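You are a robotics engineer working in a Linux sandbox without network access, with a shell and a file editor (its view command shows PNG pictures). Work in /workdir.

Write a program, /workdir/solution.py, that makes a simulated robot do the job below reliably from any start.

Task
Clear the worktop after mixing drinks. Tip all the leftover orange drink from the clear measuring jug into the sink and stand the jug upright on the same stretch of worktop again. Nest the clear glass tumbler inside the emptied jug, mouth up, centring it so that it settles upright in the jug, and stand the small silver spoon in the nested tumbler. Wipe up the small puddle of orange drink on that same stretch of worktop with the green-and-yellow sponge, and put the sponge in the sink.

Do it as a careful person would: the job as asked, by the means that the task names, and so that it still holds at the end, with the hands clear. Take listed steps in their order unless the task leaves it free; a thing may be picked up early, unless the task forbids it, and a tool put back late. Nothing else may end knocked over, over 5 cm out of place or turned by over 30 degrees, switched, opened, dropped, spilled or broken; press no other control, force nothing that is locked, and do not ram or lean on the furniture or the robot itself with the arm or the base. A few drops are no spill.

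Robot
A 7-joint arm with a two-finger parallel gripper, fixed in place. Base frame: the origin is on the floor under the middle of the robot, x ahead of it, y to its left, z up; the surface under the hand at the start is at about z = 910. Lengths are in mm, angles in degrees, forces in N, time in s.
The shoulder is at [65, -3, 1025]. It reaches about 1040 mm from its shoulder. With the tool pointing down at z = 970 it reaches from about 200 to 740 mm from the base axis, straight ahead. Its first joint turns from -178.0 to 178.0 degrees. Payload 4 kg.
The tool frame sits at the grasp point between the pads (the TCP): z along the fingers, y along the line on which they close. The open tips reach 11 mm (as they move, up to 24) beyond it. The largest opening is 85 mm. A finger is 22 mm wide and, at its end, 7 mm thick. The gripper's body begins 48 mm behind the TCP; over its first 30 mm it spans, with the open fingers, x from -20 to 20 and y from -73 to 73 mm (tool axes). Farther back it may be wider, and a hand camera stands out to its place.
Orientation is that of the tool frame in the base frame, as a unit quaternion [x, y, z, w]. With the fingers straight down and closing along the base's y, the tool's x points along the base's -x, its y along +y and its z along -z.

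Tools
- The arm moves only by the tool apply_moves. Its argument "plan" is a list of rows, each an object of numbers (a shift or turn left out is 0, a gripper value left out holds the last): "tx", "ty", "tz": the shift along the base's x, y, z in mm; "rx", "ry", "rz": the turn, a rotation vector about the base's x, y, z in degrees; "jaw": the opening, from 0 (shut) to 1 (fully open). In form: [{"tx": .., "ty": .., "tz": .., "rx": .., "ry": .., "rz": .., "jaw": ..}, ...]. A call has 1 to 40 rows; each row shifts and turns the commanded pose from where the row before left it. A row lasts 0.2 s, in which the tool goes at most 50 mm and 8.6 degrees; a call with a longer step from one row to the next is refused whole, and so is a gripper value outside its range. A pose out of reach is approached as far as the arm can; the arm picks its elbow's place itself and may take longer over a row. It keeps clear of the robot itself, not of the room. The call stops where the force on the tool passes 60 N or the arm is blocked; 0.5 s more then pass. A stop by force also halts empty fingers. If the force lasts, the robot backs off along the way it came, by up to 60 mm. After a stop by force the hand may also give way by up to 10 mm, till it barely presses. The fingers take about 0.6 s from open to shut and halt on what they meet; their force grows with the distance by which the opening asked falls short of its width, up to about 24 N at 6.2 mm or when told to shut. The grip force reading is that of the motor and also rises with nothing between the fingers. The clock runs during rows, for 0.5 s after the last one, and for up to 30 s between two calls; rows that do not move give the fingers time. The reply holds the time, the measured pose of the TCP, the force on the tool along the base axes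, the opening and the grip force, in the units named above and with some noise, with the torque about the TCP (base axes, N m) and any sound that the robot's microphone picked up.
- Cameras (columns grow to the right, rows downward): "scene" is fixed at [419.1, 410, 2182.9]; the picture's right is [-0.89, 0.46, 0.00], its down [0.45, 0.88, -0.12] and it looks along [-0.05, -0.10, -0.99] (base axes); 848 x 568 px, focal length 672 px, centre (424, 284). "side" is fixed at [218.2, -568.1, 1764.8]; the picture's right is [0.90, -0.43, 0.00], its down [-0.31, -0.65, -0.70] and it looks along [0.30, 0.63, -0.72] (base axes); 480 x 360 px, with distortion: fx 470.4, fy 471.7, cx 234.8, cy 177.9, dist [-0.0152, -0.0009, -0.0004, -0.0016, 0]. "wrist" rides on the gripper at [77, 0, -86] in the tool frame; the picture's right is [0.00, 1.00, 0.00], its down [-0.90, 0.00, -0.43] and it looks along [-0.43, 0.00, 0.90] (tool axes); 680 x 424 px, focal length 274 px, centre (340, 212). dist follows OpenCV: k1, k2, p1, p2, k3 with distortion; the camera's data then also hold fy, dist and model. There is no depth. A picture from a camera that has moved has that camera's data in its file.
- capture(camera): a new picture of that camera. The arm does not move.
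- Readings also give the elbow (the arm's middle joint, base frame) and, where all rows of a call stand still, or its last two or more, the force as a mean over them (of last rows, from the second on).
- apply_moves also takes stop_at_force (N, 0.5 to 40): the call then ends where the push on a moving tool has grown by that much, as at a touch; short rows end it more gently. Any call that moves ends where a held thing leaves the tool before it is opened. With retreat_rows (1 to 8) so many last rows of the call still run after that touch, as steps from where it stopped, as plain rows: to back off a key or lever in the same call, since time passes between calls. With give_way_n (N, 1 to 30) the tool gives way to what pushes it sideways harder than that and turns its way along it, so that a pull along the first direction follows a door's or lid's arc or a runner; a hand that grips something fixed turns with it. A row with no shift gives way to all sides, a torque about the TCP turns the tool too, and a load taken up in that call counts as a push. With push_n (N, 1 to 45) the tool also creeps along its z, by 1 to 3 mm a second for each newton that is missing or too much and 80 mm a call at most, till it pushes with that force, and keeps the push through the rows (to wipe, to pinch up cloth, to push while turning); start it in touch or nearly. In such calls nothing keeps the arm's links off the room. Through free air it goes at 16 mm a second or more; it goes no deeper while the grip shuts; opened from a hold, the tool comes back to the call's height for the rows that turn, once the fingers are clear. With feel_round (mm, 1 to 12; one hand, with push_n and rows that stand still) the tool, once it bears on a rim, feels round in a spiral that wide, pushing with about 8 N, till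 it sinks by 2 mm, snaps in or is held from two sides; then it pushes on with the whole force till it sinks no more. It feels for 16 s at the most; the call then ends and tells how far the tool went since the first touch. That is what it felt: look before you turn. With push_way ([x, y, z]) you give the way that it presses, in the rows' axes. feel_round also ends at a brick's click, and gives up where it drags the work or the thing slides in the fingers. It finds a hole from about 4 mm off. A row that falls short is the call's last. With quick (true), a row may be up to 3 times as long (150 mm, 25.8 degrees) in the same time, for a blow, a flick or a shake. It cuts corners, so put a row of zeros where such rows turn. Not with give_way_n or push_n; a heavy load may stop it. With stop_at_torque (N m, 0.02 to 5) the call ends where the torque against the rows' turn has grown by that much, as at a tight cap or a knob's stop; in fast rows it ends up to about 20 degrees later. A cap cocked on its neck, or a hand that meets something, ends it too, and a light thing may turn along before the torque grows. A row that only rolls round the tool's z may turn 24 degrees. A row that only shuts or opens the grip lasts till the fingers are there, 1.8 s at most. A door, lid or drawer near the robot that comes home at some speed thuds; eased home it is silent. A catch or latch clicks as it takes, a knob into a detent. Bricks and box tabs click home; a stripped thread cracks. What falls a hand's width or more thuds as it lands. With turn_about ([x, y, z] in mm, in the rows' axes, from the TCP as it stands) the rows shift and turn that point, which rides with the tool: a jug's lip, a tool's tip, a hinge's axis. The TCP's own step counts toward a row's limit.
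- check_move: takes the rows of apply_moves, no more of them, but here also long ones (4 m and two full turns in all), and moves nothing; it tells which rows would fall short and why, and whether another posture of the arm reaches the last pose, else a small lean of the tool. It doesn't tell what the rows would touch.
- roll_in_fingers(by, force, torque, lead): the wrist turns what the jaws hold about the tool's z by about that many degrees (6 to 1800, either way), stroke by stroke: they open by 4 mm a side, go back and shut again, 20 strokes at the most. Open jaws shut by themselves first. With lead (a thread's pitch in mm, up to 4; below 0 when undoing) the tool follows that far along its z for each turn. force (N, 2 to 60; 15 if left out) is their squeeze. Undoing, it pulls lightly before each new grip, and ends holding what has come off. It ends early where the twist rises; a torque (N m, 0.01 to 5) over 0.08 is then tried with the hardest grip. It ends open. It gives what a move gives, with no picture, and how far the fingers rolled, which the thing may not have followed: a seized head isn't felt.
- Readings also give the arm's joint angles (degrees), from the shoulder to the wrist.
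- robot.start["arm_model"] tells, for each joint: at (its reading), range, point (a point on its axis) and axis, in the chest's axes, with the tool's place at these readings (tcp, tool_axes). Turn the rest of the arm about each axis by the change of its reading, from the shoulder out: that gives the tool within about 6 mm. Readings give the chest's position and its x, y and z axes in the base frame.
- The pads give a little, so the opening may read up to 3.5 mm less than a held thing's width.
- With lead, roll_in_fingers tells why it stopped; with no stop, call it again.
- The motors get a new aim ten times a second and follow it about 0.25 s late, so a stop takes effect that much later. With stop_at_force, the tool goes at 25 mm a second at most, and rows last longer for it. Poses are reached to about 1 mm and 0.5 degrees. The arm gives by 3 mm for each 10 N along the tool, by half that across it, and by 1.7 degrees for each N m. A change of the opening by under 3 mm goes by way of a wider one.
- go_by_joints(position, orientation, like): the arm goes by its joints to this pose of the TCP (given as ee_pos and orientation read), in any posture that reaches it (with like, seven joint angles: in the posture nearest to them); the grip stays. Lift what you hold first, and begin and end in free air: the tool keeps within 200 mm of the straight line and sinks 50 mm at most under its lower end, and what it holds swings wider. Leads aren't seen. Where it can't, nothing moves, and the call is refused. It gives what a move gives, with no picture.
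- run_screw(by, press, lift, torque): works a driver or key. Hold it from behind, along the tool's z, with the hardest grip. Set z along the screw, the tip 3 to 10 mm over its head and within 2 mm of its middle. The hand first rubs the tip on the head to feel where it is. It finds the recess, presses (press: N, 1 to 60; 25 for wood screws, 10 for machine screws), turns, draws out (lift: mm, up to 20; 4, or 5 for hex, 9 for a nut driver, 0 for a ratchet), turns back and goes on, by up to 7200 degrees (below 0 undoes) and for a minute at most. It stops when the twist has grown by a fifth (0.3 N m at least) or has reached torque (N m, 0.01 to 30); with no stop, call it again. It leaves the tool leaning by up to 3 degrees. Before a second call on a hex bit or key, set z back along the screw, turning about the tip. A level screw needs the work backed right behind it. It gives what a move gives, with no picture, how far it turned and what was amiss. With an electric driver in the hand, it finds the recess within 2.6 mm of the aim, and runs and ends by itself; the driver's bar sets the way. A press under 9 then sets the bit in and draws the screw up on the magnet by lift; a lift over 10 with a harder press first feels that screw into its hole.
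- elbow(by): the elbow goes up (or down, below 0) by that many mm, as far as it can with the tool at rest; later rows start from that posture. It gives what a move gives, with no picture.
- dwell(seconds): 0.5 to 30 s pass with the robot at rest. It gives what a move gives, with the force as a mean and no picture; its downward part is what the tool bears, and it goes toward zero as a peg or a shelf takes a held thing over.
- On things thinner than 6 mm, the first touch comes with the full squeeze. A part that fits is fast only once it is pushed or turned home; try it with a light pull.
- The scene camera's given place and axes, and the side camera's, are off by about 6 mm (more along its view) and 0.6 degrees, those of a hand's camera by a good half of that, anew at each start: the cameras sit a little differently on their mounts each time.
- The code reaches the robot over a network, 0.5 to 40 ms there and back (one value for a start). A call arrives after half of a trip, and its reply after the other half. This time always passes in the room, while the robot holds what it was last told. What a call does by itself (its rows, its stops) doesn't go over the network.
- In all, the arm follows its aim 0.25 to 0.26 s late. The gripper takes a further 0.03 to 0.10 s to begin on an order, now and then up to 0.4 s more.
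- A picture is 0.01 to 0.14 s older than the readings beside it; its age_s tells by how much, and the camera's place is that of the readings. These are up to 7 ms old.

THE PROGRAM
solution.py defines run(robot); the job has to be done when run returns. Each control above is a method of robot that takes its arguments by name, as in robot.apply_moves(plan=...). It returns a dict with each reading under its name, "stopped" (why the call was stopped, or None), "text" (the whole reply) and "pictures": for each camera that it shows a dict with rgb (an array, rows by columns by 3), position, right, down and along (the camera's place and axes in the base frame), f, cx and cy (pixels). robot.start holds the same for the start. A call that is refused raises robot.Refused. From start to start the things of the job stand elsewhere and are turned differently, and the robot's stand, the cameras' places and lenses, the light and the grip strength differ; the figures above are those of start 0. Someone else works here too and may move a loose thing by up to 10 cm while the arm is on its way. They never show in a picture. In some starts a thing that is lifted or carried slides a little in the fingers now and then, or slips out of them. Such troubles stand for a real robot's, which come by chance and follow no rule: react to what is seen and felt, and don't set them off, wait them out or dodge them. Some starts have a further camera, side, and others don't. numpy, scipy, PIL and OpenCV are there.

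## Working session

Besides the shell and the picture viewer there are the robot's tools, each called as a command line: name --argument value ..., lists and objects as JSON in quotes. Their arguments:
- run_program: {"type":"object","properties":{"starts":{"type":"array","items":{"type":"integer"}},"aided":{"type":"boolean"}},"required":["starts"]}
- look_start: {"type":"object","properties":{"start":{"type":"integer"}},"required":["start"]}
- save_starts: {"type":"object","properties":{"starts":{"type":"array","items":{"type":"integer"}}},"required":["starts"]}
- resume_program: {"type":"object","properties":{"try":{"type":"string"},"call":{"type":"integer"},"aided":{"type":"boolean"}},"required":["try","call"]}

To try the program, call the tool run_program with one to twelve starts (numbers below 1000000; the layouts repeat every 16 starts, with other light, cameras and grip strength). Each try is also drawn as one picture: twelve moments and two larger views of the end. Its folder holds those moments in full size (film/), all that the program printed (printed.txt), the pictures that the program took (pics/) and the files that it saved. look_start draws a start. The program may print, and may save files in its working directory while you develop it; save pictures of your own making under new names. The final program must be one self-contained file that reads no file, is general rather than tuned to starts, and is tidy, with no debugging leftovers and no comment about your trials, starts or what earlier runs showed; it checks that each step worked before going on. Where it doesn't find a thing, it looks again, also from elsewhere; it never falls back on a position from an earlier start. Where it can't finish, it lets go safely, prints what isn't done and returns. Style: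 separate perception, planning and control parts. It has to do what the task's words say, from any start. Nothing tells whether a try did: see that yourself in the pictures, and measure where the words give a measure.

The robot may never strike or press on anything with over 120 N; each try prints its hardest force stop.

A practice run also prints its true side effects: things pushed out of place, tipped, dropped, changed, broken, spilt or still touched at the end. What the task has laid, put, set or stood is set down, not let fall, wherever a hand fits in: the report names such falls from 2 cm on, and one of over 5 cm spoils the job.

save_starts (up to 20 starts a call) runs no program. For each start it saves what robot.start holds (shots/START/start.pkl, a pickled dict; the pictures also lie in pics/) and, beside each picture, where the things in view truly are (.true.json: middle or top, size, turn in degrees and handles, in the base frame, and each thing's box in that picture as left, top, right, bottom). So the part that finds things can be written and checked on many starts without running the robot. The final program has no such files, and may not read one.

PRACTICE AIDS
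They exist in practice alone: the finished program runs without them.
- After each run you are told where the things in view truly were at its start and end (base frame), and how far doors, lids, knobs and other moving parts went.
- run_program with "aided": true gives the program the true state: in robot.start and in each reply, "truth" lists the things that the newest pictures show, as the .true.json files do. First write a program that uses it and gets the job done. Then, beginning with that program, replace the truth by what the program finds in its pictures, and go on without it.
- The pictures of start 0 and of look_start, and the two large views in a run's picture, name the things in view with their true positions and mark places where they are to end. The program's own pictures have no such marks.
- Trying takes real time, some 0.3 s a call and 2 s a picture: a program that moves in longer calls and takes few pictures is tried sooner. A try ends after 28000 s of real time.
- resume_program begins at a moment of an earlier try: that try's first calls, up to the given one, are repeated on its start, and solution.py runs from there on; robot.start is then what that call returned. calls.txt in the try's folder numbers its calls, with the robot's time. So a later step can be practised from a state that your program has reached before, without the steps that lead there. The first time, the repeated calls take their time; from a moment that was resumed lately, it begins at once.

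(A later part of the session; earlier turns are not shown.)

```bash
cd /workdir && cat src/a_geometry.py src/b_shapes.py src/c1_views.py
```

```text
"""Clear the worktop: empty the jug, nest the tumbler, stand the spoon in it, wipe the puddle.

Parts: shapes and geometry, perception, planning, control, and the job itself.
Lengths are in mm, angles in degrees, forces in N.
"""
import itertools
from contextlib import contextmanager, suppress
from copy import copy
from dataclasses import dataclass, field, replace

import cv2
import numpy as np
from scipy import ndimage, optimize
from scipy.spatial.transform import Rotation

# =============================================================================================
# Shapes and geometry
# =============================================================================================

UP = np.array([0.0, 0.0, 1.0])


def unit(v):
    return v / np.linalg.norm(v, axis=-1, keepdims=True)


def wrap(angle):
    return (np.asarray(angle) + 180.0) % 360.0 - 180.0


def heading(angle):
    """The level unit vector at this angle from the x axis."""
    a = np.radians(angle)
    return np.stack([np.cos(a), np.sin(a), np.zeros_like(a)], -1)


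def bearing(v):
    return np.degrees(np.arctan2(v[..., 1], v[..., 0]))


def at_height(point, z):
    return np.array([point[0], point[1], z], float)


def turn(vector):
    """Rotation matrices for rotation vectors, of any leading shape."""
    vector = np.asarray(vector, float)
    flat = Rotation.from_rotvec(vector.reshape(-1, 3), degrees=True).as_matrix()
    return flat.reshape(vector.shape[:-1] + (3, 3))


def turn_vector(matrix):
    matrix = np.asarray(matrix, float)
    flat = Rotation.from_matrix(matrix.reshape(-1, 3, 3)).as_rotvec(degrees=True)
    return flat.reshape(matrix.shape[:-2] + (3,))


def pose(position=(0, 0, 0), rotation=np.eye(3)):
    """4 x 4 transforms; leading shapes broadcast."""
    position, rotation = np.asarray(position, float), np.asarray(rotation, float)
    out = np.zeros(np.broadcast_shapes(position.shape[:-1], rotation.shape[:-2]) + (4, 4))
    out[..., :3, :3], out[..., :3, 3], out[..., 3, 3] = rotation, position, 1.0
    return out


def spin(x=0.0, y=0.0, z=0.0):
    """The transform that only turns, by this rotation vector."""
    return pose(rotation=turn(np.stack(np.broadcast_arrays(x, y, z), -1)))


def shift(x=0.0, y=0.0, z=0.0):
    return pose(np.stack(np.broadcast_arrays(x, y, z), -1))


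def inverse(transform):
    return np.linalg.inv(transform)


def apply(transform, points):
    return np.asarray(points, float) @ np.swapaxes(transform[..., :3, :3], -1, -2) \
        + (transform[:3, 3] if transform.ndim == 2 else transform[..., None, :3, 3])


def apart(a, b):
    """How far poses are from one another; a degree counts as 3 mm."""
    off = inverse(a) @ b
    return np.linalg.norm(off[..., :3, 3], axis=-1) + 3.0 * np.linalg.norm(turn_vector(off[..., :3, :3]), axis=-1)


def hand_down(yaw, tilt=0.0):
    """The tool pointing down with its camera toward `yaw`, the fingers leaning that way by `tilt`."""
    return spin(z=yaw) @ spin(y=-np.asarray(tilt, float)) @ spin(x=180.0)


def between(a, b, steps):
    """Poses on the straight way from a (left out) to b, along a new axis before the last two."""
    t = np.arange(1, steps + 1)[:, None] / steps
    a, b = a[..., None, :, :], b[..., None, :, :]
    swing = turn_vector(b[..., :3, :3] @ np.swapaxes(a[..., :3, :3], -1, -2))
    return pose(a[..., :3, 3] + t * (b[..., :3, 3] - a[..., :3, 3]), turn(t * swing) @ a[..., :3, :3])


# The kitchen frame has its origin over the middle of the sink's bowl, at worktop height. Its x
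# runs along the worktop, away from the sink, and its y toward the back wall.
WORKTOP_Z = 910.0
FRONT_EDGE, BACK_WALL, FAR_END, SIDE_WALL = -311.0, 304.0, 1000.0, 1068.0
MIDDLE = np.array([640.0, 0.0, 0.0])              # of the stretch that the things are on
SINK_PLATE = (-268.0, 268.0, -223.0, 286.0)
SINK_HALF, SINK_DEPTH = np.array([218.0, 173.0]), 170.0
TAP = [(0, 235, 35, 0, 470), (65, 235, 50, 0, 190)] + [(0, y, 28, 215, 470) for y in (45, 90, 135, 180)]

JUG_HEIGHT, JUG_RIM, JUG_FOOT, JUG_FLOOR = 145.0, 59.5, 50.0, 4.0
JUG_SPOUT, JUG_HANDLE = 72.5, 100.5              # from the axis; the spout is the jug's +x
JUG_FLARE = np.degrees(np.arctan2(JUG_RIM - JUG_FOOT, JUG_HEIGHT))
TUMBLER_HEIGHT, TUMBLER_RIM, TUMBLER_FOOT, TUMBLER_FLOOR = 92.0, 39.5, 34.0, 12.0
SPOON_LENGTH = 189.0                             # the bowl is the spoon's +x
SPOON_POST = (85.0, 190.0)                       # radius and height round the jug with the spoon in it
SPONGE_SIZE = np.array([90.0, 61.0, 31.0])

CAMERA_ON_TOOL = np.array([77.0, 0.0, -86.0])
CAMERA_PITCH = 25.4
FULLY_OPEN = 85.0


def fingertip(opening):
    """How far the fingertips reach beyond the TCP: the fingers swing on links as they close."""
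    return np.sqrt(57.5 ** 2 - (opening / 2 - 5.5) ** 2) - 33.0


# Each loose thing as upright posts along its x: x, radius, height.
POSTS = {"jug": [(0, 61, 145), (55, 18, 145), (-82, 20, 130)],
         "tumbler": [(0, 40, 92)],
         "spoon": [(-80, 15, 8), (-50, 15, 12), (-20, 15, 15), (10, 15, 18), (45, 20, 18), (74, 21, 16)],
         "sponge": [(-20, 37, 32), (20, 37, 32)]}

# Each of them as balls, for when it is carried: x, y, z, radius.
BALLS = {"jug": [(0, 0, 50, 55), (0, 0, 95, 58), (55, 0, 130, 16), (-85, 0, 115, 17), (-90, 0, 70, 14)]
                + [(*(38 * heading(a)[:2]), 11, 12) for a in range(0, 360, 45)]
                + [(*(48 * heading(a)[:2]), 134, 12) for a in range(45, 360, 45)],
         "tumbler": [(0, 0, 55, 40)] + [(*(24 * heading(a)[:2]), 10, 11) for a in range(0, 360, 60)],
         "spoon": [(-88, 0, 3, 7), (-30, 0, 10, 7), (10, 0, 14, 7), (50, 0, 10, 18), (77, 0, 10, 18)],
         "sponge": [(x, y, 15, 16) for x in (-30, 0, 30) for y in (-15, 15)]}


@dataclass
class Things:
    """Where the things are. Each pose has its origin under the thing's middle and its z up."""
    kitchen: np.ndarray
    jug: np.ndarray = None
    tumbler: np.ndarray = None                           # while it stands on the worktop
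    nested: np.ndarray = None                            # the tumbler in the jug, in the jug's frame
    spoon: np.ndarray = None                             # while it lies on the worktop
    spoon_stands: bool = False
    sponge: np.ndarray = None
    puddle: np.ndarray = None
    puddle_radius: float = 0.0
    bystanders: list = field(default_factory=list)       # x, y, radius, height

    @property
    def level(self):
        return self.kitchen[2, 3]


# =============================================================================================
# Perception
# =============================================================================================

def blur(image, sigma):
    return cv2.GaussianBlur(image, (0, 0), sigma)


def blur_where(image, where, sigma):
    """A blur that takes in only the pixels `where`."""
    weight = where.astype(np.float32)
    if image.ndim == 3:
        return blur(image * weight[..., None], sigma) / (blur(weight, sigma)[..., None] + 1e-4)
    return blur(image * weight, sigma) / (blur(weight, sigma) + 1e-4)


def shrink(mask, pixels):
    disc = cv2.getStructuringElement(cv2.MORPH_ELLIPSE, (2 * pixels + 1,) * 2)
    return cv2.erode(mask.astype(np.uint8), disc, borderValue=0) > 0


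def sample(image, pixels, outside=np.nan):
    """The image at pixels of any leading shape."""
    flat = np.asarray(pixels, np.float32).reshape(-1, pixels.shape[-2], 2)
    parts = [cv2.remap(image, flat[first:first + 30000], None, cv2.INTER_LINEAR, borderValue=(outside,) * 4)
             for first in range(0, len(flat), 30000)]
    return np.concatenate(parts).reshape(pixels.shape[:-1] + image.shape[2:])


def climb(score, start, steps, about=np.eye(4), reach=2, rounds=3, shrinking=2.5):
    """The pose near `start` that scores best, and its score. `steps` are the first strides along
    and about the pose's own axes; those that are 0 stay as they are."""
    strides = np.array(list(itertools.product(*[np.arange(-reach, reach + 1) * step if step else [0.0] for step in steps])))
    for _ in range(rounds):
        poses = start @ pose(strides[:, :3], turn(strides[:, 3:]))
        scores = score(poses @ about)
        start, strides = poses[np.argmax(scores)], strides / shrinking
    return start @ about, float(scores.max())


@dataclass
class Grid:
    """A level raster: columns run along a frame's x, rows along its y."""
    frame: np.ndarray
    xs: np.ndarray
    ys: np.ndarray

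    @classmethod
    def over(cls, frame, x_range, y_range, cell):
        return cls(frame, np.arange(*x_range, cell), np.arange(*y_range, cell))

    @classmethod
    def around(cls, centre, half, cell):
        return cls.over(pose(at_height(centre, 0)), (-half, half + cell / 2), (-half, half + cell / 2), cell)

    @property
    def cell(self):
        return self.xs[1] - self.xs[0]

    def place(self, column, row, z):
        column, row = np.broadcast_arrays(column, row)
        points = apply(self.frame, np.stack([self.xs[0] + column * self.cell, self.ys[0] + row * self.cell,
                                             0.0 * row], -1))
        points[..., 2] = z
        return points

    def index(self, points):
        """Column and row, not rounded."""
        return (apply(inverse(self.frame), points)[..., :2] - [self.xs[0], self.ys[0]]) / self.cell

    def points(self, z):
        return self.place(np.arange(len(self.xs)), np.arange(len(self.ys))[:, None], z)


class View:
    """One picture and its camera. `fix` corrects the camera's given place, in its own frame.
    The hand camera's views are told the gripper's opening, and leave the fingers out."""

    def __init__(self, picture, opening=None, fix=np.eye(4)):
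        self.rgb = np.asarray(picture["rgb"], np.float32)
        self.given = pose(picture["position"], np.stack([picture[k] for k in ("right", "down", "along")], 1))
        self.focal, self.centre = picture["f"], np.array([picture["cx"], picture["cy"]]) - 0.5
        self.opening = opening
        self.correct(fix)

    def correct(self, fix, margin=9):
        self.fix, self.camera = fix, self.given @ fix
        self.clear = np.ones(self.rgb.shape[:2], np.uint8)
        if self.opening is not None:
            tip, half = fingertip(min(self.opening, FULLY_OPEN)), self.opening / 2
            parts = [(11, [(half, tip), (half + 8, tip), (half, tip - 40), (half + 9, tip - 40)]),
                     (19, [(half, tip - 42), (half + 10, tip - 42), (half - 4, tip - 55), (8, -72), (40, -72)]),
                     (12, [(half, tip - 40), (half + 31, tip - 45), (70, -72), (30, -72)]),
                     (21, [(0, -50), (20, -50), (0, -72), (20, -72)])]
            for (width, outline), side in itertools.product(parts, (-1, 1)):
                self.hide(apply(self.tool, [(x, side * y, z) for y, z in outline for x in (-width, width)]), margin)

    def hide(self, corners, margin):
        """Leaves out the part of the picture that a convex body covers."""
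        hull = cv2.convexHull(self.project(corners).astype(np.int32))
        cv2.fillConvexPoly(self.clear, hull, 0)
        cv2.polylines(self.clear, [hull], True, 0, 2 * margin)

    def without(self, corners, margin=2):
        view = copy(self)
        view.clear = self.clear.copy()
        if (apply(inverse(self.camera), corners)[:, 2] > 5.0).all():
            view.hide(corners, margin)
        return view

    @property
    def place(self):
        return self.camera[:3, 3]

    @property
    def tool(self):
        """The tool's pose, in a view of the hand camera."""
        return self.given @ inverse(pose(CAMERA_ON_TOOL) @ spin(y=-CAMERA_PITCH) @ spin(z=90.0))

    def project(self, points):
        local = apply(inverse(self.camera), points)
        depth = local[..., 2:]
        return np.where(depth > 5.0, self.centre + self.focal * local[..., :2] / np.maximum(depth, 5.0), -1e3)

    def lift(self, pixels, z, fix=None):
        """Where the rays through these pixels meet the level z."""
        camera = self.camera if fix is None else self.given @ fix
        flat = (np.asarray(pixels, float) - self.centre) / self.focal
        rays = flat @ camera[:3, :2].T + camera[:3, 2]
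        return camera[:3, 3] + rays * (z - camera[2, 3]) / rays[..., 2:]

    def flatten(self, grid, z, steepest=62.0):
        """The picture as it would lie on the level z, and where it can be trusted."""
        points = grid.points(z)
        pixels = self.project(points).astype(np.float32)
        pixels_per_cell = grid.cell * self.focal / max(self.place[2] - z, 80.0)
        image = blur(self.rgb, 0.35 * pixels_per_cell) if pixels_per_cell > 1.5 else self.rgb
        flat = cv2.remap(image, pixels, None, cv2.INTER_LINEAR, borderMode=cv2.BORDER_REPLICATE)
        seen = cv2.remap(self.clear, pixels, None, cv2.INTER_NEAREST) > 0
        return flat, seen & (unit(self.place - points)[..., 2] > np.cos(np.radians(steepest)))


def log_grey(rgb):
    return np.log(rgb.mean(-1) + 12.0)


def grain(flat, seen, fine=0.7, coarse=6.0):
    """The stone's speckle, free of shading and exposure."""
    grey = log_grey(flat)
    return np.where(seen, blur_where(grey, seen, fine) - blur_where(grey, seen, coarse), 0).astype(np.float32)


def summit(scores):
    """Column, row and value of the highest score, to a fraction of a cell."""
    row, column = np.unravel_index(np.argmax(scores), scores.shape)

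    def refine(line, k):
        if not 0 < k < len(line) - 1:
            return float(k)
        return k + 0.5 * (line[k - 1] - line[k + 1]) / min(line[k - 1] - 2 * line[k] + line[k + 1], -1e-9)

    return refine(scores[row], column), refine(scores[:, column], row), float(scores[row, column])


def match_speckle(a, b, grid, z, reach, size=18):
    """Pixels of two views that show the same patches of the worktop, at most `reach` mm apart."""
    layers = []
    for view in (a, b):
        flat, seen = view.flatten(grid, z, steepest=55.0)
        layers += [grain(flat, seen), seen]
    grain_a, seen_a, grain_b, seen_b = layers
    slack = int(np.ceil(reach / grid.cell))
    edge, pairs = size + slack, []
    for row in range(edge, len(grid.ys) - edge, 2 * size):
        for column in range(edge, len(grid.xs) - edge, 2 * size):
            inner = np.s_[row - size:row + size + 1, column - size:column + size + 1]
            outer = np.s_[row - edge:row + edge + 1, column - edge:column + edge + 1]
            if seen_a[inner].all() and seen_b[outer].mean() > 0.9 and grain_a[inner].std() > 0.07:
                x, y, likeness = summit(cv2.matchTemplate(grain_b[outer], grain_a[inner], cv2.TM_CCOEFF_NORMED))
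                if likeness > 0.55 and max(abs(x - slack), abs(y - slack)) < slack - 0.5:
                    pairs.append((column, row, column + x - slack, row + y - slack))
    pairs = np.reshape(pairs, (-1, 4))
    return a.project(grid.place(*pairs.T[:2], z)), b.project(grid.place(*pairs.T[2:], z))


def small_move(x):
    return pose(x[:3], turn(x[3:6]))


def calibrate_wrist(views, kitchen):
    """The error of the hand camera's mount: that which makes the stone's speckle lie in the same
    place in all the views. The views are put right by it."""
    grid, z = Grid.over(kitchen, (SINK_PLATE[1], FAR_END), (FRONT_EDGE, BACK_WALL), 1.4), kitchen[2, 3]
    x = np.zeros(6)
    for reach in (26.0, 4.0):
        matches = [(a, b, *match_speckle(a, b, grid, z, reach)) for a, b in itertools.combinations(views, 2)]

        def misfit(x):
            fix = small_move(x)
            gaps = [(a.lift(pa, z, fix) - b.lift(pb, z, fix))[:, :2].ravel() for a, b, pa, pb in matches]
            return np.concatenate(gaps + [0.3 * x / [4, 4, 4, 0.5, 0.5, 0.5]])

        for scale in (3.0, 0.4):
            x = optimize.least_squares(misfit, x, loss="cauchy", f_scale=scale).x
        for view in views:
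            view.correct(small_move(x))
    return small_move(x)


def calibrate_scene(scene, views, kitchen):
    """The error of the fixed camera's place, from the calibrated hand camera's views."""
    grid, z = Grid.over(kitchen, (SINK_PLATE[1], FAR_END), (FRONT_EDGE, BACK_WALL), 2.2), kitchen[2, 3]
    x = np.zeros(6)
    for reach in (45.0, 7.0):
        matches = [(view, *match_speckle(view, scene, grid, z, reach, size=14)) for view in views]
        places = np.concatenate([view.lift(pixels, z) for view, pixels, _ in matches])
        pixels = np.concatenate([pixels for _, _, pixels in matches])

        def misfit(x):
            gaps = (scene.lift(pixels, z, small_move(x)) - places)[:, :2].ravel()
            return np.concatenate([gaps, 0.5 * x / [6, 6, 12, 0.6, 0.6, 0.6]])

        for scale in (10.0, 0.8):
            x = optimize.least_squares(misfit, x, loss="cauchy", f_scale=scale).x
        scene.correct(small_move(x))
    return scene.fix
```

```bash
cd /workdir && cat src/c2_worktop.py src/c4_checks.py
```

```text
def stone(flat, seen, cell):
    """From -1 to 1: how much each spot of a flattened picture looks like the speckled stone."""
    speckle = np.abs(grain(flat, seen, 0.6, 7.0 / cell))
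    speckle = cv2.medianBlur(np.clip(speckle * 800.0, 0, 255).astype(np.uint8), 2 * int(7.0 / cell) + 1) / 800.0
    return np.where(seen, np.clip((speckle - 0.05) / 0.025, -1.0, 1.0), 0.0).astype(np.float32)


def on_stone(kitchen, points, margin=0.0):
    """Which points are over the stone, at least `margin` from its edges and from the sink."""
    x, y, _ = np.moveaxis(apply(inverse(kitchen), points), -1, 0)
    left, right, front, back = SINK_PLATE
    inside = np.minimum(FAR_END - x, np.minimum(y - FRONT_EDGE, BACK_WALL - y))
    off_sink = np.maximum(np.maximum(left - x, x - right), np.maximum(front - y, y - back))
    return np.minimum(inside, off_sink) > margin


def find_kitchen(views):
    """The kitchen frame, from where the views show stone; None if no such worktop is in them."""
    grid = Grid.around((0.0, 0.0), 1500.0, 2.5)
    look = sum(stone(*view.flatten(grid, WORKTOP_Z), grid.cell) for view in views).clip(-1, 1)
    coarse = cv2.resize(look[:-1, :-1], None, fx=0.2, fy=0.2, interpolation=cv2.INTER_AREA)
    window = Grid.around((0.0, 0.0), 825.0, 12.5).points(0.0)
    padded, found = np.pad(coarse, len(window) // 2), []
    for yaw in np.arange(0.0, 360.0, 3.0):
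        kitchen = spin(z=yaw) @ shift(x=-350.0)
        near = (np.abs(apply(spin(z=-yaw), window)) < [720.0, 380.0, 1.0]).all(-1)
        plan = (near * (2.0 * on_stone(kitchen, window) - 1.0)).astype(np.float32)
        column, row, score = summit(cv2.matchTemplate(padded, plan, cv2.TM_CCORR))
        found.append((score / near.sum(), pose(grid.place(5 * column + 2, 5 * row + 2, WORKTOP_Z)) @ kitchen))
    score, kitchen = max(found, key=lambda pair: pair[0])
    return align_kitchen(views, kitchen) if score > 0.35 else None


def align_kitchen(views, kitchen):
    """Moves the kitchen frame till the worktop's and the sink's edges lie on those in the views."""
    left, right, front, back = SINK_PLATE
    edges = [((left, FRONT_EDGE), (FAR_END, FRONT_EDGE)), ((FAR_END, FRONT_EDGE), (FAR_END, BACK_WALL)),
             ((FAR_END, BACK_WALL), (right, BACK_WALL)), ((right, back), (right, front)), ((right, front), (left, front))]
    points, inward = [], []
    for a, b in edges:
        line = np.linspace((*a, 0.0), (*b, 0.0), int(np.hypot(*np.subtract(b, a)) / 6.0))[4:-4]
        points.append(line)
        inward.append(np.broadcast_to(np.cross(UP, unit(line[-1] - line[0])), line.shape))
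    points, inward = np.concatenate(points), np.concatenate(inward)
    grid = Grid.over(kitchen, (left - 60.0, FAR_END + 60.0), (FRONT_EDGE - 60.0, BACK_WALL + 60.0), 2.0)
    layers = [view.flatten(grid, kitchen[2, 3]) for view in views]
    for width in (16.0, 6.0, 2.5):
        greys = [np.where(shrink(seen, 3), blur(log_grey(flat), 0.5 * width / grid.cell), np.nan) for flat, seen in layers]

        def contrast(kitchens):
            sides = [grid.index(apply(kitchens, points + side * width * inward)) for side in (-1, 1)]
            return sum(np.nansum(np.clip(sample(grey, sides[0]) - sample(grey, sides[1]), 0.0, 0.6), -1) for grey in greys)

        kitchen = climb(contrast, kitchen @ shift(x=350.0), [width / 2, width / 2, 0, 0, 0, width / 12], about=shift(x=-350.0))[0]
    return kitchen


def opened(mask, pixels):
    """The parts of a mask that a disc of this radius fits into."""
    disc = cv2.getStructuringElement(cv2.MORPH_ELLIPSE, (2 * pixels + 1,) * 2)
    return cv2.morphologyEx(mask.astype(np.uint8), cv2.MORPH_OPEN, disc) > 0


def grown(mask, pixels):
    return ~shrink(np.pad(~mask, pixels, constant_values=True), pixels)[pixels:-pixels, pixels:-pixels]


def stone_colour(view, kitchen):
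    grid = Grid.over(kitchen, (SINK_PLATE[1], FAR_END), (FRONT_EDGE, BACK_WALL), 3.0)
    flat, seen = view.flatten(grid, kitchen[2, 3])
    return np.median(np.log(blur(flat, 0.7)[seen] + 8.0), 0) if seen.any() else np.zeros(3)


def tints(flat, colour):
    """How much brighter a flattened view is than stone of that colour, and how much more amber,
    which is the hue both of wood and of a film of the drink."""
    red, green, blue = np.moveaxis(np.log(blur(flat, 1.0) + 8.0) - colour, -1, 0)
    yellow = 0.5 * (red + green) - blue
    return (red + green + blue) / 3.0, np.minimum(yellow, 0.3) - 2.0 * np.abs(red - green - 0.45 * yellow)


def footprints(things, grid, margin):
    """The cells under the job's own things."""
    points = grid.points(0.0)[..., :2]
    under = np.zeros(points.shape[:2], bool)
    for name, posts in POSTS.items():
        if getattr(things, name) is not None:
            for x, radius, _ in posts:
                under |= np.linalg.norm(points - apply(getattr(things, name), [x, 0, 0])[:2], axis=-1) < radius + margin
    return under


def hull(name, place):
    """Corners of a convex body round a thing."""
    ring = heading(np.arange(0, 360, 30.0))
    return apply(place, np.concatenate([[x, 0, z] + radius * ring for x, radius, top in POSTS[name] for z in (0, top)]))


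def circles(mask):
    """A few circles (column, row, radius) that cover a mask closely."""
    labels, count = ndimage.label(mask)
    for label in range(1, count + 1):
        cells = np.argwhere(labels == label)[:, ::-1].astype(np.float32)
        along = cells @ np.linalg.svd(cells - cells.mean(0), full_matrices=False)[2][0]
        length = np.ptp(along) + 1.0
        pieces = max(1, int(length / max(len(cells) / length, 12.0)))
        piece = ((along - along.min()) / length * pieces).astype(int)
        for k in np.unique(piece):
            centre, radius = cv2.minEnclosingCircle(cells[piece == k])
            yield *centre, radius


def find_bystanders(views, things):
    """Posts that cover whatever else stands on the worktop, carved level by level from all the views."""
    grid = Grid.over(things.kitchen, (SINK_PLATE[1], FAR_END), (FRONT_EDGE, BACK_WALL), 2.0)
    if things.jug is not None:
        views = [view.without(hull("jug", things.jug)) for view in views]
    colours = [stone_colour(view, things.kitchen) for view in views]
    allowed, posts = on_stone(things.kitchen, grid.points(0.0), 10.0) & ~footprints(things, grid, 8.0), []
    if things.puddle is not None:
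        allowed &= np.linalg.norm(grid.points(things.level) - things.puddle[:3, 3], axis=-1) > things.puddle_radius + 5.0
    for height in (7.0, *np.arange(30.0, 200.0, 20.0)):
        white = wooden = seeing = 0
        for view, colour in zip(views, colours):
            flat, seen = view.flatten(grid, things.level + height)
            bright, amber = tints(flat, colour)
            wood = seen & (amber > 0.1) & (bright > 0.0)
            white, wooden, seeing = white + (seen & (bright > 0.5) & ~wood), wooden + wood, seeing + seen
        if posts:
            mask = opened(allowed & (seeing > 1) & (white == seeing), 1)
        else:
            # Glare is white in a view or two, but not in three.
            mask = opened(allowed & ((white > np.maximum(0.7 * seeing, 2)) | (wooden > 0.6 * seeing)), 1)
            labels, _ = ndimage.label(mask)
            mask &= (np.bincount(labels.ravel()) * grid.cell ** 2 > 500.0)[labels]
        if not mask.any():
            break
        posts += [(*grid.place(column, row, 0.0)[:2], radius * grid.cell + 2.0, height + 16.0)
                  for column, row, radius in circles(mask)]
        allowed = grown(mask, 1)
    return posts


def median_tints(views, things, grid):
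    """The tints of each cell of the stone, as most views show them; 0 where none does."""
    layers = []
    for view in views:
        flat, seen = view.flatten(grid, things.level)
        layers.append(np.where(seen, tints(flat, stone_colour(view, things.kitchen)), np.nan))
    layers = np.sort(layers, 0)
    middle = np.maximum(np.isfinite(layers).sum(0) - 1, 0) // 2
    return np.nan_to_num(np.take_along_axis(layers, middle[None], 0)[0]).astype(np.float32)


def find_puddle(views, things):
    """The puddle's pose, or None, and its radius. Unlike wood, it is darker than the stone round it."""
    grid = Grid.over(things.kitchen, (SINK_PLATE[1], FAR_END), (FRONT_EDGE, BACK_WALL), 2.0)
    free = on_stone(things.kitchen, grid.points(things.level), 4.0) & ~footprints(things, grid, 8.0)
    bright, amber = median_tints(views, things, grid)
    paler = np.maximum(blur(bright, 3.0) - blur_where(bright, free, 20.0), 0.0)
    column, row, strength = summit(blur(np.maximum(amber - 1.5 * paler, 0.0) * free, 6.0))
    if strength < 0.07:
        return None, 0.0
    stain = opened(free & (blur(amber, 1.0) > 0.08), 2).astype(np.uint8)
    labels, _ = ndimage.label(cv2.circle(stain, (round(column), round(row)), 5, 1, -1))
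    rows, columns = np.nonzero(labels == labels[round(row), round(column)])
    (column, row), radius = cv2.minEnclosingCircle(np.column_stack([columns, rows]).astype(np.float32))
    return pose(grid.place(column, row, things.level)), radius * grid.cell


# The least score that proves a thing: in the survey's views, and in one view from close by.
SURE_IN_SURVEY = {"jug": 18.0, "tumbler": 14.0, "spoon": 22.0, "sponge": 15.0}
SURE_IN_ONE_VIEW = {"jug": 10.5, "tumbler": 11.0, "spoon": 17.0, "sponge": 10.0}
SURE_WHERE_EXPECTED = 7.0


def find_things(views, scene, kitchen, known):
    """All that the survey's views show; what they don't show is None. A puddle stays where it is known to be."""
    things = Things(kitchen, puddle=known.puddle, puddle_radius=known.puddle_radius)
    for name, least in SURE_IN_SURVEY.items():
        place, score = find(name, views, kitchen, apply(kitchen, MIDDLE), 380.0)
        if score > least:
            setattr(things, name, place)
    if things.jug is not None and (things.tumbler is None or np.linalg.norm((things.tumbler - things.jug)[:2, 3]) < 30.0):
        things.tumbler, things.nested = None, find_nested(views, things)
        things.spoon_stands = things.nested is not None and things.spoon is None and spoon_stands(views, things)
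    if things.puddle is None:
        things.puddle, things.puddle_radius = find_puddle(views, things)
    things.bystanders = find_bystanders([*views, scene], things)
    return things


def find_again(name, view, things):
    """The pose of a thing near where it was, from one view; or None."""
    expected = getattr(things, name)
    place, score = find(name, [view], things.kitchen, expected[:3, 3], 120.0, expected)
    unmoved = np.linalg.norm((place - expected)[:2, 3]) < 8.0 and abs(wrap(bearing(place[:3, 0]) - bearing(expected[:3, 0]))) < 10.0
    if score < (SURE_WHERE_EXPECTED if unmoved else SURE_IN_ONE_VIEW[name]):
        return None
    # One view tells little of how the jug is turned.
    return pose(place[:3, 3], expected[:3, :3]) if unmoved and name == "jug" else place


def find_nested(views, things):
    """Where in the jug's frame the tumbler stands upright on the jug's floor, or None."""
    place, score = find("tumbler", views, things.kitchen, things.jug[:3, 3], 20.0, raised=JUG_FLOOR)
    nested = inverse(things.jug) @ place
    return nested if score > SURE_IN_ONE_VIEW["tumbler"] and np.hypot(*nested[:2, 3]) < 20.0 else None


def drink_left(view, jug):
    """How much redder the jug's floor is than its walls."""
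    ring = heading(np.arange(0, 360, 6.0))
    redness = np.where(view.clear > 0, -greenness(blur(view.rgb, 1.5)), np.nan)
    floor, walls = (sample(redness, view.project(apply(jug, np.concatenate([r * ring + z * UP for r, z in rings]))))
                    for rings in ([(r, 6.0) for r in (15, 25, 33, 40)], [(53.0, 50.0), (55.0, 80.0)]))
    return np.nanpercentile(floor, 75) - np.nanmedian(walls)


def standing_spoon(views, things):
    """The score of the best match for a spoon's handle that leans out of the nested tumbler."""
    handle = Outline(SPOON_EDGE[SPOON_EDGE[:, 0] < 30.0], streaks)
    layers = [picture_layer(view, handle, 0.8) for view in views]
    yaw, lean, aside, roll = combinations(np.arange(0, 360, 3.0), np.arange(20.0, 36.0, 3.0), [-8.0, 0.0, 8.0], [0.0, 90.0, 180.0])
    poses = things.jug @ things.nested @ shift(z=TUMBLER_FLOOR) @ spin(z=yaw) @ shift(20.0, aside) \
        @ spin(y=90.0 - lean) @ spin(x=roll) @ shift(-SPOON_LENGTH / 2, 0.0, -8.0)
    return likeness(handle, layers, poses).max()


def spoon_stands(views, things):
    return standing_spoon(views, things) > 5.0


def sponge_in_sink(view, kitchen):
    return find("sponge", [view], kitchen, kitchen[:3, 3], 200.0, raised=-SINK_DEPTH)[1] > SURE_IN_ONE_VIEW["sponge"]


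def puddle_left(views, things):
    """The most that any spot of the puddle's place is more amber than the stone round it, in all views."""
    grid = Grid.around(things.puddle[:3, 3], things.puddle_radius + 35.0, 2.0)
    points = grid.points(things.level)
    out = np.linalg.norm(points - things.puddle[:3, 3], axis=-1) - things.puddle_radius
    free = on_stone(things.kitchen, points, 4.0) & ~footprints(things, grid, 8.0)
    tinges = []
    for view in views:
        flat, seen = view.flatten(grid, things.level)
        amber, around = tints(flat, stone_colour(view, things.kitchen))[1], seen & free & (out > 3.0)
        tinges.append(np.where(seen, amber - (np.median(amber[around]) if around.any() else 0.0), np.nan))
    tinge = np.nan_to_num(np.fmin.reduce(tinges)) * (free & (out < 10.0))
    return blur(tinge.astype(np.float32), 2.5).max()
```

```bash
cd /workdir && cat src/c3_outlines.py src/e_control.py
```

```text
def lines(flat, seen, cell):
    """Thin bright lines: their strength, and its parts along twice their direction."""
    grey = blur_where(log_grey(flat), seen, 1.1 / cell)
    xx, xy, yy = (-cv2.Sobel(grey, cv2.CV_32F, *order, ksize=3) for order in ((2, 0), (1, 1), (0, 2)))
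    return levelled(np.dstack([0.5 * (xx + yy), xx - yy, 2 * xy]), seen, cell, 0.02)


def streaks(flat, seen, cell):
    """Fine lines, bright or dark, in the channels of `lines`."""
    x, y = (cv2.Sobel(blur(log_grey(flat), 0.6), cv2.CV_32F, *order, ksize=3) for order in ((1, 0), (0, 1)))
    xx, xy, yy = (blur(product, 0.8 / cell) for product in (x * x, x * y, y * y))
    return np.dstack([0.0 * x, xx - yy, 2 * xy]) * (shrink(seen, 2) / (xx + yy + 0.02))[..., None]


def glass_rim(flat, seen, cell):
    """Dark lines, with glints on them or not."""
    return 0.75 * streaks(flat, seen, cell) - 0.8 * lines(flat, seen, cell)


def contours(flat, seen, cell):
    """Steps in any colour and either way, in the channels of `lines`."""
    smooth = np.log(blur(flat, 1.1 / cell) + 12.0)
    x, y = (cv2.Sobel(smooth, cv2.CV_32F, *order, ksize=3) for order in ((1, 0), (0, 1)))
    xx, xy, yy = (product.mean(-1) for product in (x * x, x * y, y * y))
    cue = np.dstack([0.0 * xx, xx - yy, 2 * xy]) / np.sqrt(xx + yy + 1e-6)[..., None]
    return levelled(cue, np.ones_like(seen), cell, 0.05) * seen[..., None]


def edges(image, seen, cell):
    """Steps up to something brighter."""
    smooth = blur_where(image, seen, 1.1 / cell)
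    return levelled(np.dstack([cv2.Sobel(smooth, cv2.CV_32F, *order, ksize=3) for order in ((1, 0), (0, 1))]),
                    seen, cell, 0.1)


def levelled(cue, seen, cell, floor):
    """Evens a cue out, so that glare counts no more than a faint but clear line."""
    power = (cue ** 2).sum(-1)
    scale = np.sqrt(0.5 * power + 0.5 * blur_where(power, seen, 5.0 / cell) + floor ** 2)
    return cue * (shrink(seen, 2) / scale)[..., None]


def greenness(flat):
    return np.log(flat[..., 1] + 8.0) - np.log(np.maximum(flat[..., 0], flat[..., 2]) + 8.0)


def silver_edges(flat, seen, cell):
    """Steps up to something bright that is not wood."""
    green = greenness(blur(flat, 1.2 / cell))
    wood = opened(green < np.median(green[seen]) - 0.08, round(3.0 / cell)) if seen.any() else seen
    return edges(np.log(flat[..., 1] + 12.0) + 2.0 * greenness(flat), seen, cell) * ~grown(wood, round(5.0 / cell))[..., None]


@dataclass
class Outline:
    """A closed curve on a thing, and the cue by which it shows. It looks the same again after a
    turn by `period`, and is tried in turns of `step`."""
    points: np.ndarray
    cue: callable
    step: float = 1.0
    period: float = 1.0
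    weights: np.ndarray = 1.0


def resampled(corners, spacing=2.0):
    corners = np.concatenate([corners, corners[:1]])
    run = np.concatenate([[0.0], np.cumsum(np.linalg.norm(np.diff(corners, axis=0), axis=1))])
    marks = np.linspace(0.0, run[-1], int(run[-1] / spacing), endpoint=False)
    return np.column_stack([np.interp(marks, run, column) for column in corners.T])


def mirrored(half):
    half = np.array(half, float)
    return resampled(np.concatenate([half, half[::-1][1:-1] * [1, -1, 1]]))


def rim(height, angles, radii):
    around = np.arange(0.0, 181.0, 2.0)
    return mirrored(np.interp(around, angles, radii)[:, None] * heading(around) + height * UP)


OUTLINES = {
    "jug": Outline(rim(JUG_HEIGHT - 0.5, [0, 4, 8, 12, 16, 20, 24, 28, 36, 45],
                       [70.7, 69.4, 66.9, 64.7, 62.9, 61.6, 60.5, 59.7, 59.1, 58.8]),
                   lines, 12.0, 360.0),
    "tumbler": Outline(rim(TUMBLER_HEIGHT - 0.5, [0], [38.4]), glass_rim),
    "spoon": Outline(mirrored([(94.5, 0, 13), (93, 6, 13), (88, 12, 13), (80, 16.5, 13), (71, 19, 13), (62, 19.7, 13),
                               (53, 18.5, 13), (45, 15, 13), (39, 9.5, 13), (35, 4.5, 13), (27, 3.5, 13.5),
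                               (0, 3.8, 11.5), (-26, 4.6, 7.5), (-57, 5.6, 4), (-89, 6, 2), (-93, 4, 2), (-94.5, 0, 2)]),
                     silver_edges, 3.0, 360.0),
    "sponge": Outline(mirrored(np.array([(1, 0, 1), (1, 0.85, 1), (0.9, 1, 1), (-0.9, 1, 1), (-1, 0.85, 1), (-1, 0, 1)])
                               * SPONGE_SIZE * [0.5, 0.5, 1.0]),
                      lambda flat, *rest: edges(np.clip(greenness(flat), 0.05, 0.4) * 2.0, *rest), 6.0, 180.0)}

SPOON_EDGE = OUTLINES["spoon"].points

# What shows of a thing in the fingers: outline, mm to a pixel, weight.
IN_HAND = {"jug": [(OUTLINES["jug"], 0.6, 1.0),
                   (Outline(rim(8.0, [0], [48.5]), lambda flat, *rest: -edges(log_grey(flat), *rest)), 0.45, 0.5)],
           "tumbler": [(Outline(rim(TUMBLER_HEIGHT - 0.5, [0], [38.9]), glass_rim), 0.35, 1.0),
                       (Outline(rim(TUMBLER_FLOOR, [0], [32.5]), streaks), 0.6, 1.0)],
           "spoon": [(Outline(SPOON_EDGE, contours, weights=np.where(np.abs(SPOON_EDGE[:, 0] + 27.5) > 60.5, 1.0, 0.25)),
                      0.8, 1.0)]}


@dataclass
class Layer:
    """A cue over a raster, where the raster can be trusted, and how points in the room fall on it."""
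    cue: np.ndarray
    seen: np.ndarray
    project: callable


def picture_layer(view, outline, cell):
    """The cue in the picture itself, whose pixels are about `cell` wide on the thing."""
    return Layer(outline.cue(view.rgb, view.clear > 0, cell), shrink(view.clear, 2).astype(np.float32), view.project)


def flat_layer(view, outline, grid, z, where=True):
    flat, seen = view.flatten(grid, z)
    seen &= where

    def project(points):
        rays = points - view.place
        return grid.index(view.place + rays * (z - view.place[2]) / np.minimum(rays[..., 2:], -1.0))

    return Layer(outline.cue(flat, seen, grid.cell), shrink(seen, 2).astype(np.float32), project)


def wanted(cells, channels):
    """What a cue's channels should be along a closed curve: for edges two, for lines three."""
    along = np.roll(cells, -1, -2) - np.roll(cells, 1, -2)
    clockwise = (cells[..., 0] * along[..., 1]).sum(-1)[..., None] < 0
    y, x = np.moveaxis(along, -1, 0) * np.where(clockwise, -1.0, 1.0) / (np.linalg.norm(along, axis=-1) + 1e-6)
    return np.stack([-x, y] if channels == 2 else [0.9 + 0 * x, 0.9 * (x * x - y * y), -1.8 * x * y], -1)


def likeness(outline, layers, poses):
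    """By how many standard deviations the outline matches better than by chance, in each pose."""
    weights = np.broadcast_to(outline.weights, len(outline.points)).astype(np.float32)
    points, match, seen = apply(poses, outline.points), 0.0, 0.3 * weights @ weights
    for layer in layers:
        cells = layer.project(points).astype(np.float32)
        match = match + (sample(layer.cue, cells, 0.0) * wanted(cells, layer.cue.shape[-1])).sum(-1) @ weights
        seen = seen + sample(layer.seen, cells, 0.0) @ weights ** 2
    return match / np.sqrt(0.5 * seen)


def sweep(outline, layers, grid, level, count):
    """The best few poses on a level, apart from one another, out of all on the raster."""
    side = int(np.abs(outline.points[:, :2]).max() * 1.2 / grid.cell) + 1
    cue = sum(layer.cue for layer in layers) / np.sqrt(sum(layer.seen for layer in layers) + 0.3)[..., None]
    best, yaws = np.full(cue.shape[:2], -np.inf, np.float32), np.zeros(cue.shape[:2])
    cue = np.pad(cue, ((side, side), (side, side), (0, 0)))
    for yaw in np.arange(0.0, outline.period, outline.step):
        cells = apply(spin(z=yaw), outline.points)[:, :2] / grid.cell + side
        kernel = np.zeros((2 * side + 1, 2 * side + 1, cue.shape[-1]), np.float32)
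        kernel[tuple(np.rint(cells).astype(int).T[::-1])] = wanted(cells, cue.shape[-1])
        scores = cv2.matchTemplate(cue, kernel, cv2.TM_CCORR)
        yaws[scores > best], best = yaw, np.maximum(scores, best)
    for _ in range(count):
        row, column = np.unravel_index(np.argmax(best), best.shape)
        yield pose(grid.place(column, row, level)) @ spin(z=yaws[row, column])
        cv2.circle(best, (int(column), int(row)), 10, -1e9, -1)


def find(name, views, kitchen, centre, half, expected=None, raised=0.0):
    """The pose and the score of the best match for an upright thing within about `half` of a point.
    A match at the expected pose is preferred to one elsewhere that is only a little better."""
    outline, level = OUTLINES[name], kitchen[2, 3] + raised
    grid, z = Grid.around(centre, half + 60.0, 1.2), level + outline.points[:, 2].mean()
    where = on_stone(kitchen, grid.points(z), 3.0) if name == "spoon" else True
    layers = [flat_layer(view, outline, grid, z, where) for view in views]
    twist = outline.step / 3.0 if outline.period > outline.step else 0.0

    def polish(start):
        return climb(lambda poses: likeness(outline, layers, poses), start, [1.2, 1.2, 0, 0, 0, twist])

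    found, score = max(map(polish, sweep(outline, layers, grid, level, 5)), key=lambda result: result[1])
    if expected is None:
        return found, score
    yaw = bearing(expected[:3, 0])
    near, near_score = polish(pose(at_height(expected[:3, 3], level)) @ spin(z=yaw))
    if near_score > score - 2.5 and apart(near, found) > 25.0 or near_score >= score:
        return near, near_score
    return found @ spin(z=outline.period * np.round((yaw - bearing(found[:3, 0])) / outline.period)), score


def find_in_hand(name, view, tool, grasp):
    """How a thing sits in the fingers now, which it may have slid and turned between; and the score."""
    if name == "spoon":
        view = copy(view)
        view.correct(view.fix, margin=1)
    parts = [(outline, [picture_layer(view, outline, cell)], weight) for outline, cell, weight in IN_HAND[name]]

    def score(poses):
        slid = inverse(tool) @ poses @ grasp
        doubt = np.linalg.norm(slid[..., :3, 3] * [1, 3, 1], axis=-1) + np.linalg.norm(turn_vector(slid[..., :3, :3]), axis=-1)
        return sum(weight * likeness(outline, layers, poses) for outline, layers, weight in parts) - doubt / 25.0

    x, z, angle = combinations(np.arange(-16.0, 17.0, 2.0), np.arange(-6.0, 23.0, 2.0), np.arange(-30.0, 31.0, 2.0))
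    slides = tool @ shift(x, 0.0, z) @ spin(y=angle)
    rough = score(slides @ inverse(grasp))
    starts = [tool, *slides[np.argsort(-rough)[:8]]]
    held, best = max((climb(score, start, np.ones(6), inverse(grasp), reach=1, rounds=6, shrinking=1.25)
                      for start in starts), key=lambda result: result[1])
    return inverse(held) @ tool, best


# =============================================================================================
# Control
# =============================================================================================

WIDTHS = {"jug": (1.5, 10.0), "tumbler": (72.0, 82.5), "spoon": (1.5, 15.0), "sponge": (40.0, 60.0)}     # when held


class Trouble(Exception):
    """A step did not go as planned; the job looks again and retries it."""


class Arm:
    """The robot's controls. Rows are relative, so the commanded pose is kept here as `aim`.
    `held` names the thing in the fingers, and `grasp` is the tool's pose in that thing's frame."""

    def __init__(self, robot):
        self.robot = robot
        self.reading = robot.start
        self.aim = self.pose
        self.held, self.grasp = None, np.eye(4)

    @property
    def pose(self):
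        return pose(self.reading["ee_pos"], Rotation.from_quat(self.reading["orientation"]).as_matrix())

    @property
    def joints(self):
        return np.array(self.reading["joint angles"])

    @property
    def opening(self):
        return min(self.reading["grip_width"], FULLY_OPEN)

    def grips(self, name):
        return WIDTHS[name][0] < self.opening < WIDTHS[name][1] and self.reading["grasp_force"] > 2.0

    def command(self, control, aim, **arguments):
        """Gives an order that should leave the tool at `aim`. Returns why it didn't, or None."""
        try:
            self.reading = control(**arguments)
        except self.robot.Refused as refusal:
            raise Trouble(refusal) from None
        why = self.reading["stopped"] or ("the arm fell short" if apart(aim, self.pose) > 20.0 else None)
        self.aim = self.pose if why else aim
        if self.held and not self.grips(self.held):
            name, self.held = self.held, None
            raise Trouble(f"the {name} slipped out of the fingers")
        return why

    @staticmethod
    def step(a, b):
        return np.concatenate([b[:3, 3] - a[:3, 3], turn_vector(b[:3, :3] @ a[:3, :3].T)])

    def follow(self, path, speed=120.0, turning=30.0, rest=2, **options):
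        """Leads the tool through the poses, then rests for some rows. Returns why it stopped early, or None."""
        stops = [self.aim]
        for goal in np.reshape(path, (-1, 4, 4)):
            step = self.step(stops[-1], goal)
            seconds = max(np.linalg.norm(step[:3]) / speed, np.linalg.norm(step[3:]) / turning)
            stops += list(between(stops[-1], goal, max(1, int(np.ceil(seconds / 0.2 - 0.05)))))
        stops += [stops[-1]] * rest
        for first in range(0, len(stops) - 1, 40):
            part = stops[first:first + 41]
            rows = [dict(zip(("tx", "ty", "tz", "rx", "ry", "rz"), self.step(a, b).tolist()))
                    for a, b in zip(part, part[1:])]
            why = self.command(self.robot.apply_moves, part[-1], plan=rows, **options)
            if why:
                return why
        return None

    def go(self, path, **how):
        """Like follow, for moves that nothing should stop."""
        why = self.follow(path, **how)
        if why:
            raise Trouble(why)

    def feel(self, path, force, speed=25.0):
        """Moves slowly through the poses till something is touched. Tells whether anything was."""
        why = self.follow(path, speed=speed, rest=0, stop_at_force=force)
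        if why and "the force on the tool" not in why:
            raise Trouble(why)
        return why is not None

    def lower(self, path, force, beyond=15.0, speed=12.0):
        """Feels its way down a path, slowest at the end, and a little beyond that.
        Returns how far over the path's end the tool has come to rest."""
        *way, end = np.reshape(path, (-1, 4, 4))
        if not self.feel([*way, shift(z=12.0) @ end], force):
            self.feel(shift(z=-beyond) @ end, force, speed)
        return self.pose[2, 3] - end[2, 3]

    def back_along(self, path):
        """From wherever on a path the tool is, back to its start."""
        self.go(path[max(np.argmin(apart(path, self.aim)) - 1, 0)::-1], speed=60.0)

    @contextmanager
    def retracing(self, path):
        """Where the work along a path meets trouble, the tool first goes back to the path's start."""
        try:
            yield
        except Trouble:
            self.back_along(path)
            raise

    def swing(self, goal, joints):
        """Goes to a pose by the joints."""
        why = self.command(self.robot.go_by_joints, goal, position=goal[:3, 3].tolist(), like=joints.tolist(),
                           orientation=Rotation.from_matrix(goal[:3, :3]).as_quat().tolist())
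        if why:
            raise Trouble(why)

    def rest(self, seconds):
        self.command(self.robot.dwell, self.aim, seconds=seconds)

    def set_fingers(self, opening):
        self.command(self.robot.apply_moves, self.aim, plan=[{"jaw": opening / FULLY_OPEN}])
        self.rest(0.5)

    def close_on(self, name, place):
        self.set_fingers(SPONGE_SQUEEZE if name == "sponge" else 0.0)
        if not self.grips(name):
            self.set_fingers(OPENINGS[name])
            raise Trouble(f"the fingers missed the {name}")
        self.held, self.grasp = name, inverse(place) @ self.aim

    def let_go(self):
        name, self.held = self.held, None
        self.set_fingers(OPENINGS[name])

    def picture(self, camera):
        return self.robot.capture(camera=camera)["pictures"][camera]
```

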